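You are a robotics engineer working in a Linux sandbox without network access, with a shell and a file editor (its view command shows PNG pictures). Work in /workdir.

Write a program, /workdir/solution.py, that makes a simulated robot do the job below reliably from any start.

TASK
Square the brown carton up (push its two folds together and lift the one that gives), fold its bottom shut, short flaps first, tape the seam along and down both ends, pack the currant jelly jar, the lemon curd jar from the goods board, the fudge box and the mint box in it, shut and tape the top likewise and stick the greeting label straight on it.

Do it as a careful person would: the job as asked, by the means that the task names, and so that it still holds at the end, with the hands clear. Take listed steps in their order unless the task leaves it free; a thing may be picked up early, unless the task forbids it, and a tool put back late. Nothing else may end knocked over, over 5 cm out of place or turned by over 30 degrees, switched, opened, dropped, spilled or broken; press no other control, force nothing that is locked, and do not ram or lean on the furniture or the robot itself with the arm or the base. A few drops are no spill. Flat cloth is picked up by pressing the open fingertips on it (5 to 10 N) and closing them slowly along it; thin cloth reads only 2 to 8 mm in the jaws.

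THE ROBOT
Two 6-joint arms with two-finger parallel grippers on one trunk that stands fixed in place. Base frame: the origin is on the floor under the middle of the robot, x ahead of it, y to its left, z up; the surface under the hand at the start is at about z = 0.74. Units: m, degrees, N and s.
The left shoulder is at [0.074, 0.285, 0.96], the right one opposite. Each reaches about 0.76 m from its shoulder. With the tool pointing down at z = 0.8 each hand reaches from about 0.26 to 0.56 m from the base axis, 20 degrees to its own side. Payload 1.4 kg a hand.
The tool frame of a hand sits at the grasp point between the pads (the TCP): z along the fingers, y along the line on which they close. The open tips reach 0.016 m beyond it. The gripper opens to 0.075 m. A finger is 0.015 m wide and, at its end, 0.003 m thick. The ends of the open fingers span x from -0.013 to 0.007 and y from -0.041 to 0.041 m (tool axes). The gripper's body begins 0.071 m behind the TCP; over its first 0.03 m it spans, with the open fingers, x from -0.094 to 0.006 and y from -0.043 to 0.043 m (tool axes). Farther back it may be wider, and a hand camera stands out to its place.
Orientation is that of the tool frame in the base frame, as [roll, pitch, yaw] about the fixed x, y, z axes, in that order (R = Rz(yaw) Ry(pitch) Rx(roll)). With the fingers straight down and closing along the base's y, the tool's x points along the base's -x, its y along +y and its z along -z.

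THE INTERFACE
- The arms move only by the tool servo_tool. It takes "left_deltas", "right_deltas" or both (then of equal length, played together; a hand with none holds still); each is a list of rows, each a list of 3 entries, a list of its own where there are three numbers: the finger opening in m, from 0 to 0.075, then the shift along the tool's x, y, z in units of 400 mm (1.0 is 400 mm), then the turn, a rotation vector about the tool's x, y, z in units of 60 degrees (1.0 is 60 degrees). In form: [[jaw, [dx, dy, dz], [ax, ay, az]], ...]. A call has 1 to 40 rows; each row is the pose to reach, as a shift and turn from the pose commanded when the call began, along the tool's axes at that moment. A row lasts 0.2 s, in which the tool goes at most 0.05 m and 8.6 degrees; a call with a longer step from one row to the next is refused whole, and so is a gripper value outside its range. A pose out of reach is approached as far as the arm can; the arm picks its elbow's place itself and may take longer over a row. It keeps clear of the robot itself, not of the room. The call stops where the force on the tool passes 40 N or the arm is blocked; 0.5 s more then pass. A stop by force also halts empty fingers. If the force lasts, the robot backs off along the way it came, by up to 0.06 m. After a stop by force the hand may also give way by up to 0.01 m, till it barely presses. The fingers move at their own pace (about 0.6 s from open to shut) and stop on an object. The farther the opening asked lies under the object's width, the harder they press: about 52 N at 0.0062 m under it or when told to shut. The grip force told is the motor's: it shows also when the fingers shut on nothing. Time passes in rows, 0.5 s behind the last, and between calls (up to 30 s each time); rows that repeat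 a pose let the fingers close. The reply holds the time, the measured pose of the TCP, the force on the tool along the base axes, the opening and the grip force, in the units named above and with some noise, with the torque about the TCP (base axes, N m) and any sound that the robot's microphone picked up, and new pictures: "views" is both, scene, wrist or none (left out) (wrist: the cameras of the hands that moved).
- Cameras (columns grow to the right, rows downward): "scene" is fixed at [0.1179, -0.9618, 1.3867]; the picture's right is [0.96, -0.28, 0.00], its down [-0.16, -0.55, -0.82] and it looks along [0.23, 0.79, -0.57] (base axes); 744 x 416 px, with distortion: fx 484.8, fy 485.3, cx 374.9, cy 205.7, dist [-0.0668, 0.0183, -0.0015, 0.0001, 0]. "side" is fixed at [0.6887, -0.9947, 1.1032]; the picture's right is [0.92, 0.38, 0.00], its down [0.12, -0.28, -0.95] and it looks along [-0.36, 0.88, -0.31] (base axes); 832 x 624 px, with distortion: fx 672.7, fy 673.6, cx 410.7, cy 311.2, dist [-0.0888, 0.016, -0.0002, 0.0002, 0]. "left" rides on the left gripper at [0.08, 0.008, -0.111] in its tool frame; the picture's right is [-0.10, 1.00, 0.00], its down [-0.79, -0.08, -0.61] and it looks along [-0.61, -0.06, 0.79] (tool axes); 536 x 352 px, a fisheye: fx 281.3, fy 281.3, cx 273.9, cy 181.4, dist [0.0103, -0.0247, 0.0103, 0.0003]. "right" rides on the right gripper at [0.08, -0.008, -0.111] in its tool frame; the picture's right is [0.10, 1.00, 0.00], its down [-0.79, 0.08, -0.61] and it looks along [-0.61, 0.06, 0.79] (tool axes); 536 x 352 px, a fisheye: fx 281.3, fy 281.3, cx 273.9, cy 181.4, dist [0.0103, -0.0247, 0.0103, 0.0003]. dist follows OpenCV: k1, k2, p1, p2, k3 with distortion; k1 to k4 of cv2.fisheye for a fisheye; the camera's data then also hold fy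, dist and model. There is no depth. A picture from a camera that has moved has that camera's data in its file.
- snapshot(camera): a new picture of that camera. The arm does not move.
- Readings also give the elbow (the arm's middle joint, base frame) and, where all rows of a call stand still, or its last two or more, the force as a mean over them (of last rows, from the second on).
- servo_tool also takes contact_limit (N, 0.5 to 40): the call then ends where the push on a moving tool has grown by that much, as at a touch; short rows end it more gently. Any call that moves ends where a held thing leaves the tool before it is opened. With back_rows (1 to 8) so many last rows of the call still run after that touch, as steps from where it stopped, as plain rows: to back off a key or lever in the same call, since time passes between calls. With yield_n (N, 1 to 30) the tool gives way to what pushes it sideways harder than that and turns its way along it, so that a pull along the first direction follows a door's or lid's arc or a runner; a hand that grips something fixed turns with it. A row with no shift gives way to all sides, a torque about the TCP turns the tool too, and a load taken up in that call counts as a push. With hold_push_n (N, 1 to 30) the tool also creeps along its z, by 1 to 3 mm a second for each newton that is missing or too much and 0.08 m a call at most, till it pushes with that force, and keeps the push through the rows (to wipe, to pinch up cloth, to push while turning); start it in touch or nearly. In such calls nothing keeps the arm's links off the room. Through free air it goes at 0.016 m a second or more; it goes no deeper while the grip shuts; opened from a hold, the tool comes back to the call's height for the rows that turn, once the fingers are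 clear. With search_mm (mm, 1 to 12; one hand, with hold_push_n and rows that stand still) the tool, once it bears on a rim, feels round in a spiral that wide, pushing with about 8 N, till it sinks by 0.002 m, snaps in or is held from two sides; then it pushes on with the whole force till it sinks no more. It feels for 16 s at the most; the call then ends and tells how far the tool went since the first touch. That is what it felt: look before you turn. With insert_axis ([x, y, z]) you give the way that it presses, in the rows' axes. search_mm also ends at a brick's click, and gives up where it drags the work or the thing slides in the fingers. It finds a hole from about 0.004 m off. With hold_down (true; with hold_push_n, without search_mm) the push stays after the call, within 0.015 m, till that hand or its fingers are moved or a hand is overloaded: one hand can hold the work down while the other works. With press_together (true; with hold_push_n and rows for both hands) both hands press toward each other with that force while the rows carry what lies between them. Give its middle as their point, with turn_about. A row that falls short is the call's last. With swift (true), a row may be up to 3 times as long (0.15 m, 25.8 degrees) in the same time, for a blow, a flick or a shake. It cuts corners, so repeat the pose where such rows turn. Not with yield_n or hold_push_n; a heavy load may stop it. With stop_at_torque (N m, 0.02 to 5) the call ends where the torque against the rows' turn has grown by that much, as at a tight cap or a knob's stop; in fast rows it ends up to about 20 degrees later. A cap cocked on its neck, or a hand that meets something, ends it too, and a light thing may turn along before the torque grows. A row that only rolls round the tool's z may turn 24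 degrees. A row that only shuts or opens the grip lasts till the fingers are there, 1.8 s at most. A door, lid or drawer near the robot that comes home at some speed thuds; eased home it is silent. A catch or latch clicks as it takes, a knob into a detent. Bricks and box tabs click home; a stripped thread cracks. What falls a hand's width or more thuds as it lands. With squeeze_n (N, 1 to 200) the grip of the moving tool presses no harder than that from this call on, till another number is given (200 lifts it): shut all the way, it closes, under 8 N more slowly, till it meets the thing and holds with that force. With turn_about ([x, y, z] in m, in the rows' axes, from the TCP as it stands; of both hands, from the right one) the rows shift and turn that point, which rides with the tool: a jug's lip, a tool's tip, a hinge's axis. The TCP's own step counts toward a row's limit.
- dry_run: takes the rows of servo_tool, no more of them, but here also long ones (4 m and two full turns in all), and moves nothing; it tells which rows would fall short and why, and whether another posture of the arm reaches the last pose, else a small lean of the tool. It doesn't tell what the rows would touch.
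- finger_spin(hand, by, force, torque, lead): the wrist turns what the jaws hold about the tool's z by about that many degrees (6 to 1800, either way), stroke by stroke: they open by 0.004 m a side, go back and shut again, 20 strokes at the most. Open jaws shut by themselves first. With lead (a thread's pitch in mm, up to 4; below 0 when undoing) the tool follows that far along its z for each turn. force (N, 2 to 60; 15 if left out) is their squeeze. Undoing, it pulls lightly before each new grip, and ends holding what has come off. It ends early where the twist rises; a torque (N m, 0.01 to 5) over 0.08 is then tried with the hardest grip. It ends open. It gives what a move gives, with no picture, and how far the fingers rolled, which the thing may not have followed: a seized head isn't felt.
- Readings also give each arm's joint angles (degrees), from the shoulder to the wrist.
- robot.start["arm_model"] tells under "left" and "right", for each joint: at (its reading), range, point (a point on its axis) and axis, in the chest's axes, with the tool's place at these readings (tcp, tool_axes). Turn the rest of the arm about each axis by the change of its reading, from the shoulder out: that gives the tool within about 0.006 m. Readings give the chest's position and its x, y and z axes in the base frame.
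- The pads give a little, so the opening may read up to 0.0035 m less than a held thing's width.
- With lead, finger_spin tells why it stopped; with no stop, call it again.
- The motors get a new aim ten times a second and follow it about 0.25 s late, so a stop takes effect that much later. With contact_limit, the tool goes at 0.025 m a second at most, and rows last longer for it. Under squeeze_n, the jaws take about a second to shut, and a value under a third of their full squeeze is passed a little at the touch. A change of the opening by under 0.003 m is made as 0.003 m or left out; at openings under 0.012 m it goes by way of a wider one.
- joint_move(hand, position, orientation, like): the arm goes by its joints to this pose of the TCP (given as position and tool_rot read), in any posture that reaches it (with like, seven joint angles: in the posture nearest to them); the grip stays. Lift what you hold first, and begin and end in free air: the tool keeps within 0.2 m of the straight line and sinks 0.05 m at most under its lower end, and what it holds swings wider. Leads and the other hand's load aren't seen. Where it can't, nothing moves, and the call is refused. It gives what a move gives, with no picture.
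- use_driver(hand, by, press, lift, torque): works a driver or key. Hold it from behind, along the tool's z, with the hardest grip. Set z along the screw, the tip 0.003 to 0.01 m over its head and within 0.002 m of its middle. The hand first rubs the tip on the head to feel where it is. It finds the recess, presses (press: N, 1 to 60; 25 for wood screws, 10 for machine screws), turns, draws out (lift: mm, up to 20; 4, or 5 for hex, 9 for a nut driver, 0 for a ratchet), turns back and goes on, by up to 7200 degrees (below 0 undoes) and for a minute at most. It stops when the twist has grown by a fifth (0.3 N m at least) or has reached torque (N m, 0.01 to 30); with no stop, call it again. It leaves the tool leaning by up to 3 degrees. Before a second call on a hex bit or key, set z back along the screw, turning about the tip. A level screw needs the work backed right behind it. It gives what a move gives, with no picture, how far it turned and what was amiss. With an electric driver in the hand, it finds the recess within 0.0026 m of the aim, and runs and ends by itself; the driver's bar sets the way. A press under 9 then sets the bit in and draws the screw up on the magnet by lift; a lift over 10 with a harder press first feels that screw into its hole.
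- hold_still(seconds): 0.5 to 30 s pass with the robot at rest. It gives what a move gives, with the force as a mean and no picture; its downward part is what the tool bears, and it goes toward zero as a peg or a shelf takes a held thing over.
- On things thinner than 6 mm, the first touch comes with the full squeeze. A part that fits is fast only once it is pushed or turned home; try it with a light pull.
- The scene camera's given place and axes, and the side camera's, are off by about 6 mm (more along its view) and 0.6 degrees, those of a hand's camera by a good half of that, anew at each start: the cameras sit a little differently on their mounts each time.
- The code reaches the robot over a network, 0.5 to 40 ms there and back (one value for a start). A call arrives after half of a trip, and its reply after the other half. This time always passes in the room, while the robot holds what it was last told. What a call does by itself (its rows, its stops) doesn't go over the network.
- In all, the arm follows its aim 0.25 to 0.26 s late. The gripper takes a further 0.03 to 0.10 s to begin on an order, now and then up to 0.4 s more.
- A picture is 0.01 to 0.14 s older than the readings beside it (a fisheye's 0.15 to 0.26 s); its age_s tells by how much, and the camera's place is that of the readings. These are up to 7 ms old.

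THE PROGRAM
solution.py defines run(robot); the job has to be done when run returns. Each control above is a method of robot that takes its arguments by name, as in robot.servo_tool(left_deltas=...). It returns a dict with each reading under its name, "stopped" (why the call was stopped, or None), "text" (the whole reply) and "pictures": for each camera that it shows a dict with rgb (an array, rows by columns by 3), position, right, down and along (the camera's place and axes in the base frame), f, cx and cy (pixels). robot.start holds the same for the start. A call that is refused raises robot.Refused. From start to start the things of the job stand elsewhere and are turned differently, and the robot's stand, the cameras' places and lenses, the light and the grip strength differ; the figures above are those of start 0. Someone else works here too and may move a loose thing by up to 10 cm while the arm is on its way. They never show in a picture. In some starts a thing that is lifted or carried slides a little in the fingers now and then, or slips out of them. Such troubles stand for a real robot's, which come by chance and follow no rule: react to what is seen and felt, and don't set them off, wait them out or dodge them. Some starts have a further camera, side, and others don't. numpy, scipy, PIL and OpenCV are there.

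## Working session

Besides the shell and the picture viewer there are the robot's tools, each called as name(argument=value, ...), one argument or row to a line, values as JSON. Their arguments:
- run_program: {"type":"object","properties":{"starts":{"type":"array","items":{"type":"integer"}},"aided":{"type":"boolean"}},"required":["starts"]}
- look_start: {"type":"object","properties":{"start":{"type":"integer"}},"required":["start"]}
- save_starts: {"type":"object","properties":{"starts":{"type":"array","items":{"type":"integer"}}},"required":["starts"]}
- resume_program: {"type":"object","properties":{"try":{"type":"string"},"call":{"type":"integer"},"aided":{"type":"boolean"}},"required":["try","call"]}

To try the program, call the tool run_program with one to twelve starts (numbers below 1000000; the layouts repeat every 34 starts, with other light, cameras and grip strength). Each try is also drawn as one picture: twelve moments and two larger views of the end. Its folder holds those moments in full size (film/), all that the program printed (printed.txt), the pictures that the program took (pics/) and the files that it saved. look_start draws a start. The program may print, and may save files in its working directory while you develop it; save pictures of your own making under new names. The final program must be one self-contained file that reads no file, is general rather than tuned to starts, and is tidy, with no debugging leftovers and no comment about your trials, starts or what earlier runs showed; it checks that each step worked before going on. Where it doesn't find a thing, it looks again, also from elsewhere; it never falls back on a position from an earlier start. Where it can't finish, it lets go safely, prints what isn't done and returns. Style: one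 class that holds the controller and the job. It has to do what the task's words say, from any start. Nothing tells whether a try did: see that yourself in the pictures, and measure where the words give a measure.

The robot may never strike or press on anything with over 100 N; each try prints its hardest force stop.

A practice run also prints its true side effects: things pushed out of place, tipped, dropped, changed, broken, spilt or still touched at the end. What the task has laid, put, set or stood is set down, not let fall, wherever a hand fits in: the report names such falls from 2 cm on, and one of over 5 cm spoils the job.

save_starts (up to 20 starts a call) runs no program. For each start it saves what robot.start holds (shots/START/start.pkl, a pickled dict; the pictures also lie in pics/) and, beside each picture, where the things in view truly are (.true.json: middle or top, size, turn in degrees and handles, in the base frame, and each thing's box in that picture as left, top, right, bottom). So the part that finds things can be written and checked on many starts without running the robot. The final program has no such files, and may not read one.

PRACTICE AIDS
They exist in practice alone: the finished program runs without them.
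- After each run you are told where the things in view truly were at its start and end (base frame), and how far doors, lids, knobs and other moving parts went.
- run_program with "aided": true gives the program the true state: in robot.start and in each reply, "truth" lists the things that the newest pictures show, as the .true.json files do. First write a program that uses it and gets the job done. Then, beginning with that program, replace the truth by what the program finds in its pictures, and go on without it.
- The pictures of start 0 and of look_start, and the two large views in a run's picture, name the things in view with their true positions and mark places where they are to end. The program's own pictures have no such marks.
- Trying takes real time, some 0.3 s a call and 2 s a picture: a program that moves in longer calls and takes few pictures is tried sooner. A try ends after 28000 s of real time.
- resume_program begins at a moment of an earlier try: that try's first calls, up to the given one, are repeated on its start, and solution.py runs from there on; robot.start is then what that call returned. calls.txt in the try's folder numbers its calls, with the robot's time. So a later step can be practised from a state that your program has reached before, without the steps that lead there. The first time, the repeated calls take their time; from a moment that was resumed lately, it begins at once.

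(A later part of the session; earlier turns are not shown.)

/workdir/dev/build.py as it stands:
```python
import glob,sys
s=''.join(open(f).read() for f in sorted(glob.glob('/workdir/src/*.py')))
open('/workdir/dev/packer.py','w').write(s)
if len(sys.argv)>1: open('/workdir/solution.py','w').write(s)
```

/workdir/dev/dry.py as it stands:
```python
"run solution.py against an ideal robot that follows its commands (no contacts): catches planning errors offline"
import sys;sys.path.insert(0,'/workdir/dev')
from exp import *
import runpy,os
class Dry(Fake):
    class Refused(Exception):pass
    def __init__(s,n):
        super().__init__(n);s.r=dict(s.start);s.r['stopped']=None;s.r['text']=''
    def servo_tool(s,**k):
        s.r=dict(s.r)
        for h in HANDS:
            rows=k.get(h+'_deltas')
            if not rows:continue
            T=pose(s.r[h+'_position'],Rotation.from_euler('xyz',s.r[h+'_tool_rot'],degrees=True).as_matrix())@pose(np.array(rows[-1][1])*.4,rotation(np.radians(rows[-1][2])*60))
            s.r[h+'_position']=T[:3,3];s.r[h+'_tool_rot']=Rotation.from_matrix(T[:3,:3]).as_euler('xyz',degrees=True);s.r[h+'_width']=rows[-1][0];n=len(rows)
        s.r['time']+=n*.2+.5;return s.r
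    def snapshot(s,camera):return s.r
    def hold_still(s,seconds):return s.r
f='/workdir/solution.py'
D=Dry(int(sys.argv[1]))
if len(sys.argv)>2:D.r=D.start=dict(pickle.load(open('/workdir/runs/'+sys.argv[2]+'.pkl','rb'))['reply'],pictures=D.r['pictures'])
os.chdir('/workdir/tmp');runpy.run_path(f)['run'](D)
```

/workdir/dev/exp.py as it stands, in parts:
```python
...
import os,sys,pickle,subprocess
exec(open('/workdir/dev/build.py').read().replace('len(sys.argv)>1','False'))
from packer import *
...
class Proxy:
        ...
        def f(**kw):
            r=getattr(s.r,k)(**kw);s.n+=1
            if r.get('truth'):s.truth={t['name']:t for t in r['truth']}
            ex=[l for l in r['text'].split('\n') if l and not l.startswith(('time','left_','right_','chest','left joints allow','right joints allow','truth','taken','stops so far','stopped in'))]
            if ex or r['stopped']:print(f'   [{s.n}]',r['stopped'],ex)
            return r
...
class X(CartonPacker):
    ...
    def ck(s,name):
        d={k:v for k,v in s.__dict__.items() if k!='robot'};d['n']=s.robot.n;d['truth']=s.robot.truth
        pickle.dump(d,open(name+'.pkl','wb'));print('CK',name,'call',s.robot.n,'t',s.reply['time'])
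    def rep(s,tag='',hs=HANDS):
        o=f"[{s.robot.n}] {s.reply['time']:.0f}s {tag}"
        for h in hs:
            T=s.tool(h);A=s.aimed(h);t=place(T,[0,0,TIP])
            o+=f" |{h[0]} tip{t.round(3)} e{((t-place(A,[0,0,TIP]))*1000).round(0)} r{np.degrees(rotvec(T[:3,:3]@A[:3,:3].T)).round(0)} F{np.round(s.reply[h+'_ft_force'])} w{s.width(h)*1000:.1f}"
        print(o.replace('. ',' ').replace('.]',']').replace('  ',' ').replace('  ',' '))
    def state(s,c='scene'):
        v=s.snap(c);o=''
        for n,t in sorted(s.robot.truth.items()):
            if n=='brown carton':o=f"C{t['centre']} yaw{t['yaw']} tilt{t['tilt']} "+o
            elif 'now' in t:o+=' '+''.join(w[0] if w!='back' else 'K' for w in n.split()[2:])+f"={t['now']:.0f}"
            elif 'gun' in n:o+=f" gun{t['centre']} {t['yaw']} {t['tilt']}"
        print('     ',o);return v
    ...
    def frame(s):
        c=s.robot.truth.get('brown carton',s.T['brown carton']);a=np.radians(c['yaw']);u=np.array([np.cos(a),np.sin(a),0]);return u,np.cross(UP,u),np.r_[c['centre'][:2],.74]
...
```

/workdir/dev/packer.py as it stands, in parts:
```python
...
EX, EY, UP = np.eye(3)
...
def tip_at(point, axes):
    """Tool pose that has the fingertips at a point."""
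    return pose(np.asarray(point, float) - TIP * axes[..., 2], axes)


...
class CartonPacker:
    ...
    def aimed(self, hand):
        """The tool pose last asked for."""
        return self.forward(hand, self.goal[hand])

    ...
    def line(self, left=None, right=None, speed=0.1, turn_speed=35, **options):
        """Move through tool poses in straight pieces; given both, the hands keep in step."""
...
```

View /workdir/tmp/m1.png

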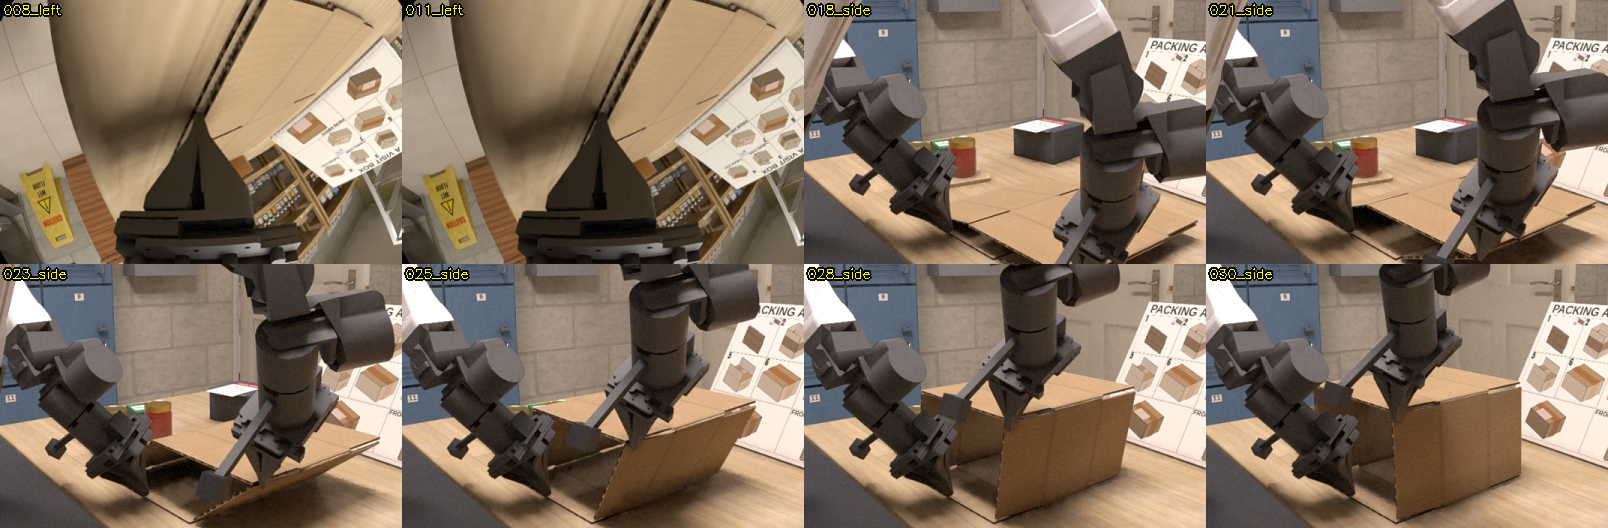

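```bash
cd /workdir && cp solution.py dev/e_square.py
cat > solution.py <<'E'
import sys;sys.path.insert(0,'/workdir/dev')
from exp import *
def run(robot):
    b=X(robot,'025_start3/a90')
    u,w,C=b.frame();M=np.array([u,w,UP]);W=lambda *p:C+np.array(p)@M;RR=b.aimed('right')[:3,:3]
    arc=lambda a:W(.105+.15*np.cos(np.radians(a)),-.11,-.002+.15*np.sin(np.radians(a)))
    def to(A,T):
        a=A[-1];c,s=np.cos(np.radians(a)),np.sin(np.radians(a));f=T*(c*UP-s*u)
        b.line([b.aimed('left')]*len(A),[tip_at(arc(a),RR) for a in A],speed=.08,push={'right':f,'left':-12*UP-(f@u)*u},hold=1);b.rep(a,['right']);b.state('side')
    to([80],0);to([70,55],0);b.robot.hold_still(seconds=10);b.state('side')
    to([70,90,105],3);to([90,70],0);to([90,105,118],3);to([100,85,75],0);b.ck('sq');b.robot.hold_still(seconds=20);b.state('side')
E
python3 dev/dry.py 3 025_start3/a90 2>&1| grep -v "^ *$" | cut -c1-150| grep -v CK | tail -2
```

```text
      C[0.474, -0.156, 0.742] yaw-87.0 tilt0  Kbf=-1 Kw=88 fbf=0 ftf=0 lbf=0 lw=92 rbf=6 rtf=-0 rw=92
      C[0.474, -0.156, 0.742] yaw-87.0 tilt0  Kbf=-1 Kw=88 fbf=0 ftf=0 lbf=0 lw=92 rbf=6 rtf=-0 rw=92
```

```bash
cd /workdir; ls; wc -l src/* dev/*.py; cat solution.py
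```

```text
dev
pics
runs
shots
solution.py
src
start0
tmp
   143 src/00_head.py
   198 src/10_kin.py
   143 src/20_move.py
    92 src/30_cam.py
    81 src/40_cal.py
     3 src/99_tail.py
    34 dev/ba.py
    36 dev/ba2.py
    33 dev/ba3.py
     4 dev/build.py
    22 dev/dry.py
    22 dev/e_square.py
    83 dev/exp.py
   186 dev/lib.py
    14 dev/mont.py
   660 dev/packer.py
    13 dev/show.py
    12 dev/t1.py
    16 dev/t2.py
    29 dev/t3.py
    53 dev/t4.py
    30 dev/t5.py
    24 dev/t6.py
    51 dev/t7.py
    46 dev/t8.py
    15 dev/tab.py
    14 dev/tab2.py
  2057 total
import sys;sys.path.insert(0,'/workdir/dev')
from exp import *
def run(robot):
    b=X(robot,'025_start3/a90')
    u,w,C=b.frame();M=np.array([u,w,UP]);W=lambda *p:C+np.array(p)@M;RR=b.aimed('right')[:3,:3]
    arc=lambda a:W(.105+.15*np.cos(np.radians(a)),-.11,-.002+.15*np.sin(np.radians(a)))
    def to(A,T):
        a=A[-1];c,s=np.cos(np.radians(a)),np.sin(np.radians(a));f=T*(c*UP-s*u)
        b.line([b.aimed('left')]*len(A),[tip_at(arc(a),RR) for a in A],speed=.08,push={'right':f,'left':-12*UP-(f@u)*u},hold=1);b.rep(a,['right']);b.state('side')
    to([80],0);to([70,55],0);b.robot.hold_still(seconds=10);b.state('side')
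    to([70,90,105],3);to([90,70],0);to([90,105,118],3);to([100,85,75],0);b.ck('sq');b.robot.hold_still(seconds=20);b.state('side')
```

```bash
cd /workdir; cat src/00_head.py src/10_kin.py
```

```text
"""Erect, tape, pack, seal and label a carton with a two-armed robot.

All planning is done in true base coordinates. The joint readings carry constant offsets, which are
measured from overlapping pictures at the outset and are taken out of every reading and command.
"""
import itertools
from types import SimpleNamespace

import cv2
import numpy as np
from scipy.optimize import least_squares
from scipy.spatial.transform import Rotation

HANDS = ("left", "right")
SIDE = {"left": -1.0, "right": 1.0}
TABLE = 0.74
EX, EY, UP = np.eye(3)
DOWN = np.diag([-1.0, 1.0, -1.0])

# The arm: link lengths (m), the forearm's crook, the TCP seen from the wrist's centre, joint ranges.
UPPER_ARM, FOREARM, WRIST, CROOK = 0.264, 0.2522, 0.074, np.radians(13.76)
SHOULDER_OUT, SHOULDER_Z = 0.02, 0.96
WRIST_TO_TCP = np.array([0.044, 0.0, 0.1662])
JOINT_RANGE = np.radians([[-148, 173], [-88, 118], [2, 175], [-88, 88], [2, 178], [-118, 118]])
JOINT_STIFFNESS = np.array([80.0, 80.0, 80.0, 10.0, 10.0, 10.0])
JOINT_FLEX = np.radians([0.0, 0.04, 0.04, 0.45, 0.9, 0.0])
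JOINT_PLAY = np.radians([0.13, 0.04, 0.02, 0.02, 0.04, 0.03])
JOINT_LAG = np.radians([0.17, 0.45, 0.43, 0.33, 0.3, 0.3])
TIP = 0.015
OPEN = 0.075


class Unfinished(Exception):
    """A step did not work and cannot be mended."""


def unit(v):
    v = np.asarray(v, float)
    return v / np.linalg.norm(v, axis=-1, keepdims=True)


def rotation(vector):
    return Rotation.from_rotvec(np.asarray(vector, float)).as_matrix()


def rotvec(matrix):
    return Rotation.from_matrix(matrix).as_rotvec()


def spin(axis, degrees):
    """Rotation about coordinate axis 0, 1 or 2; degrees may be an array."""
    a = np.radians(degrees)
    out = np.zeros(np.shape(a) + (3, 3))
    i, j = (axis + 1) % 3, (axis + 2) % 3
    out[..., axis, axis] = 1
    out[..., i, i] = out[..., j, j] = np.cos(a)
    out[..., j, i] = np.sin(a)
    out[..., i, j] = -np.sin(a)
    return out


def pose(position=(0, 0, 0), matrix=np.eye(3)):
    position, matrix = np.asarray(position, float), np.asarray(matrix, float)
    out = np.zeros(np.broadcast_shapes(position.shape[:-1], matrix.shape[:-2]) + (4, 4))
    out[..., :3, :3], out[..., :3, 3], out[..., 3, 3] = matrix, position, 1
    return out


def inverse(frame):
    return np.linalg.inv(frame)


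def place(frame, points):
    """Points given in a frame, in the frame's parent."""
    return np.asarray(points, float) @ frame[:3, :3].T + frame[:3, 3]


def shifted(frame, by):
    out = np.array(frame)
    out[..., :3, 3] += by
    return out


def blend(a, b, t):
    turn = rotation(rotvec(b[:3, :3] @ a[:3, :3].T) * t)
    return pose(a[:3, 3] + (b[:3, 3] - a[:3, 3]) * t, turn @ a[:3, :3])


def aim(z, x):
    """Tool axes with the fingers along z and the flat side as near to x as that allows."""
    z = unit(z)
    y = unit(np.cross(z, x))
    return np.stack([np.cross(y, z), y, np.broadcast_to(z, y.shape)], -1)


def attitude(yaw=0.0, pitch=0.0, roll=0.0, lean=0.0):
    """Tool axes: fingers down, pitched toward the heading yaw, leaned sideways, rolled about themselves."""
    return spin(2, yaw) @ spin(1, -np.asarray(pitch)) @ spin(0, lean) @ DOWN @ spin(2, roll)


def tip_at(point, axes):
    """Tool pose that has the fingertips at a point."""
    return pose(np.asarray(point, float) - TIP * axes[..., 2], axes)


def heading(v):
    return np.degrees(np.arctan2(v[1], v[0]))


def wrap(degrees, period=360.0):
    return (degrees + period / 2) % period - period / 2


def block(frame, size, rounding=0.0):
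    """An obstacle: a box about a frame, its upright edges rounded."""
    return SimpleNamespace(frame=frame, half=np.asarray(size, float) / 2, rounding=rounding)


class CartonPacker:
    """The controller and the job."""

    def __init__(self, robot):
        self.robot = robot
        self.reply = robot.start
        self.base = {h: np.array([0.06, -0.3 * SIDE[h], 0.0]) for h in HANDS}
        self.offset = {h: np.zeros(6) for h in HANDS}
        self.stand = {h: np.eye(4) for h in HANDS}
        self.load = {h: None for h in HANDS}
        self.sense = {h: np.zeros(6) for h in HANDS}
        self.push = {h: np.zeros(3) for h in HANDS}
        self.bearing = {h: TIP * UP for h in HANDS}
        self.sent = {h: self.read_pose(h) for h in HANDS}
        self.goal = {h: self.joints(h) for h in HANDS}
        self.trim = {h: np.zeros(6) for h in HANDS}
        self.jaw = {h: OPEN for h in HANDS}
        self.mount = {}
        self.fixed = {}
        self.obstacles = {
            "table": block(pose([0.6, 0, TABLE - 0.1]), [0.9, 2.0, 0.2]),
            "plate": block(pose([0.04, 0, 0.851]), [0.24, 0.98, 0.052]),
            "mast": block(pose([0.0, 0, 1.3]), [0.07, 0.07, 0.9], 0.035),
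        }

    # ------------------------------------------------------------------ kinematics

    def chain(self, hand, q):
        """Tool pose, joint places and joint axes for joint angles of any leading shape."""
        q = np.asarray(q, float)
        side, d = SIDE[hand], np.degrees(q)
        turn = spin(2, side * d[..., 0])
        out, across = turn[..., 0], turn[..., 1]

        def link(length, angle):
            return length * (np.sin(angle)[..., None] * out + np.cos(angle)[..., None] * UP)

        shoulder = self.base[hand] + SHOULDER_OUT * out + SHOULDER_Z * UP
        elbow = shoulder + link(UPPER_ARM, q[..., 1])
        wrist = elbow + link(FOREARM, q[..., 1] + q[..., 2] - CROOK)
        centre = wrist + link(WRIST, q[..., 1:4].sum(-1))
        pitched = turn @ spin(1, d[..., 1:4].sum(-1) - 180)
        axes = pitched @ spin(0, side * (90 - d[..., 4])) @ DOWN @ spin(2, side * d[..., 5])
        places = np.stack([shoulder - SHOULDER_OUT * out, shoulder, elbow, wrist, centre, centre], -2)
        turns = np.stack([side * turn[..., 2], across, across, across, -side * pitched[..., 0], side * axes[..., 2]], -2)
        stand = self.stand[hand]
        return stand @ pose(centre + axes @ WRIST_TO_TCP, axes), place(stand, places), turns @ stand[:3, :3].T

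    def forward(self, hand, q):
        return self.chain(hand, q)[0]

    def solve(self, hand, tool):
        """Joint angles for tool poses, and how far (degrees) they stay inside their ranges."""
        tool = inverse(self.stand[hand]) @ tool
        side, axes = SIDE[hand], tool[..., :3, :3]
        centre = tool[..., :3, 3] - axes @ WRIST_TO_TCP - self.base[hand]
        azimuth = np.arctan2(centre[..., 1], centre[..., 0])
        local = np.swapaxes(spin(2, np.degrees(azimuth)), -1, -2) @ axes
        q5 = np.arccos(np.clip(side * local[..., 1, 2], -1, 1))
        pitch = np.arctan2(local[..., 0, 2], local[..., 2, 2]) % (2 * np.pi)
        r = np.hypot(centre[..., 0], centre[..., 1]) - SHOULDER_OUT - WRIST * np.sin(pitch)
        z = centre[..., 2] - SHOULDER_Z - WRIST * np.cos(pitch)
        cosine = (r * r + z * z - UPPER_ARM ** 2 - FOREARM ** 2) / (2 * UPPER_ARM * FOREARM)
        bend = np.arccos(np.clip(cosine, -1, 1))
        q2 = np.arctan2(r, z) - np.arctan2(FOREARM * np.sin(bend), UPPER_ARM + FOREARM * np.cos(bend))
        rest = spin(1, np.degrees(pitch) - 180) @ spin(0, side * (90 - np.degrees(q5))) @ DOWN
        roll = np.swapaxes(rest, -1, -2) @ local
        q6 = side * np.arctan2(roll[..., 1, 0], roll[..., 0, 0])
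        q = np.stack([side * azimuth, q2, bend + CROOK, pitch - q2 - bend - CROOK, q5, q6], -1)
        read = q - self.offset[hand]
        low = np.maximum(JOINT_RANGE[:, 0], np.radians([-148, -88, 30, -88, 12, -118]))
        high = np.minimum(JOINT_RANGE[:, 1], np.radians([173, 118, 175, 88, 168, 118]))
        margin = np.degrees(np.minimum(read - low, high - read).min(-1))
        return q, margin - 200 * np.maximum(cosine - 1, 0)

    def jacobian(self, hand, q):
        tool, places, turns = self.chain(hand, q)
        return np.vstack([np.cross(turns, tool[:3, 3] - places).T, turns.T])

    def read_pose(self, hand):
        turn = Rotation.from_euler("xyz", self.reply[hand + "_tool_rot"], degrees=True)
        return pose(self.reply[hand + "_position"], turn.as_matrix())

    def joints(self, hand):
        """True joint angles now."""
        read = self.solve(hand, self.stand[hand] @ self.read_pose(hand))[0]
        return read + self.offset[hand] + self.give(hand, read)

    def give(self, hand, q):
        """What the joints yield beyond their motors, to weight and to play."""
        tool, places, turns = self.chain(hand, q)
        weights = [(1.2, (places[1] + places[2]) / 2, 1), (1.0, (places[2] + places[3]) / 2, 2),
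                   (0.6, places[4], 3), (0.8, place(tool, [-0.03, 0, -0.1]), 5)]
        torque = sum(-9.81 * mass * np.cross(turns, centre - places)[:, 2] * (np.arange(6) <= last)
                     for mass, centre, last in weights)
        return JOINT_FLEX * (torque - self.burden(hand, q)) - JOINT_PLAY * self.sense[hand]

    def burden(self, hand, q):
        """Joint torques that bear the hand's load and make its push."""
        tool, places, turns = self.chain(hand, q)
        forces = [(self.push[hand], self.bearing[hand])]
        if self.load[hand] is not None:
            forces.append((9.81 * self.load[hand].mass * UP, self.load[hand].centre))
        return sum(np.cross(turns, place(tool, point) - places) @ force for force, point in forces)

    def tool(self, hand):
        """True tool pose now."""
        return self.forward(hand, self.joints(hand))

    def aimed(self, hand):
        """The tool pose last asked for."""
        return self.forward(hand, self.goal[hand])

    def width(self, hand):
        return self.reply[hand + "_width"]

    # ------------------------------------------------------------------ clearance

    @staticmethod
    def hand_balls(jaw):
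        """Balls (x, y, z, radius in tool axes) that cover the gripper; the fingertips come first."""
        finger = [(0, 0.0015, 0.012, 0.003), (-0.004, 0.0015, 0.004, 0.004), (0.002, 0.002, -0.008, 0.004),
                  (-0.018, 0.002, -0.008, 0.004), (0, 0.003, -0.022, 0.006), (-0.015, 0.003, -0.022, 0.006),
                  (-0.031, 0.003, -0.022, 0.006)]
        finger += [(x, 0.009, -0.04, 0.009) for x in (-0.003, -0.025, -0.047)]
        finger += [(x, 0.019, -0.058, 0.01) for x in np.linspace(-0.004, -0.084, 5)]
        balls = [(x, s * (jaw / 2 + y), z, r) for x, y, z, r in finger for s in (-1, 1)]
        balls += [(x, y, -0.07, 0.012) for x in np.linspace(-0.006, -0.082, 4) for y in (-0.032, 0, 0.032)]
        balls += [(-0.085, 0, -0.097, 0.015)] + [(-0.044, 0, z, 0.031) for z in (-0.1, -0.13, -0.16)]
        balls += [(x, 0, -0.122, 0.009) for x in (0, 0.02, 0.04, 0.06)] + [(0.087, 0, -0.12, 0.02)]
        return np.array(balls)

    def arm_balls(self, hand, q, jaw=None, skip=0):
        """Centres and radii of balls that cover the hand, its load and the arm."""
        tool, places, turns = self.chain(hand, q)
        local = self.hand_balls(self.jaw[hand] if jaw is None else jaw)[skip:]
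        if self.load[hand] is not None:
            local = np.vstack([local, self.load[hand].balls])
        centres = np.einsum("...ij,nj->...ni", tool[..., :3, :3], local[:, :3]) + tool[..., None, :3, 3]
        shoulder, elbow, wrist, centre = (places[..., i, :] for i in range(1, 5))
        motor = -SIDE[hand] * turns[..., 4, :]
        arm = [(centre + 0.045 * motor, 0.036), (centre + 0.068 * motor, 0.035), (wrist, 0.045),
               ((wrist + centre) / 2, 0.035), ((shoulder + elbow) / 2, 0.04)]
        arm += [(elbow + (wrist - elbow) * t, 0.05) for t in (0, 0.25, 0.5, 0.75)]
        return (np.concatenate([centres, np.stack([p for p, _ in arm], -2)], -2),
                np.r_[local[:, 3], [r for _, r in arm]])

    @staticmethod
    def distance(points, box):
        p = np.abs((points - box.frame[:3, 3]) @ box.frame[:3, :3]) - box.half
        flat = p[..., :2] + box.rounding
        flat = np.linalg.norm(np.maximum(flat, 0), axis=-1) + np.minimum(flat.max(-1), 0) - box.rounding
        return np.hypot(np.maximum(flat, 0), np.maximum(p[..., 2], 0)) + np.minimum(np.maximum(flat, p[..., 2]), 0)

    def clearance(self, hand, q, jaw=None, skip=0, ignore=(), other=True, extra=()):
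        """Least distance of an arm from the obstacles and the other arm; skip leaves out the first balls."""
        centres, radii = self.arm_balls(hand, q, jaw, skip)
        boxes = [box for name, box in self.obstacles.items() if not name.startswith(tuple(ignore))]
        gap = np.min([(self.distance(centres, box) - radii).min(-1) for box in boxes + list(extra)], 0)
        if other is not False:
            mate = HANDS[1 - HANDS.index(hand)]
            theirs, sizes = self.arm_balls(mate, self.goal[mate] if other is True else other, skip=14)
            big, large = radii > 0.009, sizes > 0.009
            apart = np.linalg.norm(centres[..., big, None, :] - theirs[..., None, large, :], axis=-1)
            gap = np.minimum(gap, (apart - radii[big, None] - sizes[large]).min((-1, -2)) - 0.01)
        return gap

    def choose(self, hand, tools, cost=0.0, enough=0.02, **options):
        """Index and worth (m of clearance, roughly) of the best of several pose sequences [option, step]."""
        q, margin = self.solve(hand, tools)
        margin = margin.min(-1)
        jump = np.degrees(np.abs(np.diff(q, axis=1)).max((1, 2))) if q.shape[1] > 1 else 0 * margin
        worth = np.minimum(margin - 10, 0) * 0.0015 - cost - (margin < 1.5) - (jump > 120)
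        best, best_worth = int(np.argmax(worth)), -np.inf
        order = np.argsort(-worth)
        for start in range(0, len(order), 40):
            part = order[start:start + 40]
            if worth[part[0]] + enough <= best_worth:
                break
            total = worth[part] + np.minimum(self.clearance(hand, q[part], **options).min(-1), enough)
            if total.max() > best_worth:
                best, best_worth = int(part[np.argmax(total)]), total.max()
        return best, best_worth + np.broadcast_to(cost, worth.shape)[best]

    def route(self, hand, target, **options):
        """Joint-space corners of a clear way from the present goal to the target joints."""
        start = self.goal[hand]
        ends = self.clearance(hand, np.array([start, target]), **options)
        rng = np.random.default_rng(0)

        def shortfall(corners):
            q = np.vstack([np.linspace(a, b, int(np.abs(b - a).max() / 0.05) + 2) for a, b in zip(corners, corners[1:])])
            tips = self.forward(hand, q)[:, :3, 3]
            want = np.minimum.reduce([np.full(len(q), 0.025),
                                      ends[0] - 0.001 + 0.2 * np.linalg.norm(tips - tips[0], axis=1),
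                                      ends[1] - 0.001 + 0.2 * np.linalg.norm(tips - tips[-1], axis=1)])
            return (want - self.clearance(hand, q, **options)).max()

        def backed_off(q, back, up):
            tool = self.forward(hand, q)
            moved, margin = self.solve(hand, shifted(tool, up * UP - back * tool[:3, 2]))
            return moved if margin > 1 else q

        def candidates():
            yield [start, target]
            steps = [(0, 0.04), (0.04, 0), (0.03, 0.08), (0.1, 0), (0.04, 0.15), (0.06, 0.24)]
            for a, b in sorted(itertools.product(steps, steps), key=lambda ab: sum(ab[0]) + sum(ab[1])):
                yield [start, backed_off(start, *a), backed_off(target, *b), target]
            for _ in range(500):
                first, last = (backed_off(q, *steps[rng.integers(len(steps))]) for q in (start, target))
                via = first + (last - first) * rng.uniform(0, 1, 6) + rng.normal(0, 0.3, 6) - [0, 0.3, 0, 0, 0, 0]
                if self.solve(hand, self.forward(hand, via))[1] > 4:
                    yield [start, first, via, last, target]

        best = (np.inf, None)
        for corners in candidates():
            best = min(best, (shortfall(corners), corners), key=lambda found: found[0])
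            if best[0] <= 0:
                break
        if best[0] > 0.015:
            raise Unfinished(f"the {hand} arm has no clear way")
        return best[1]
```

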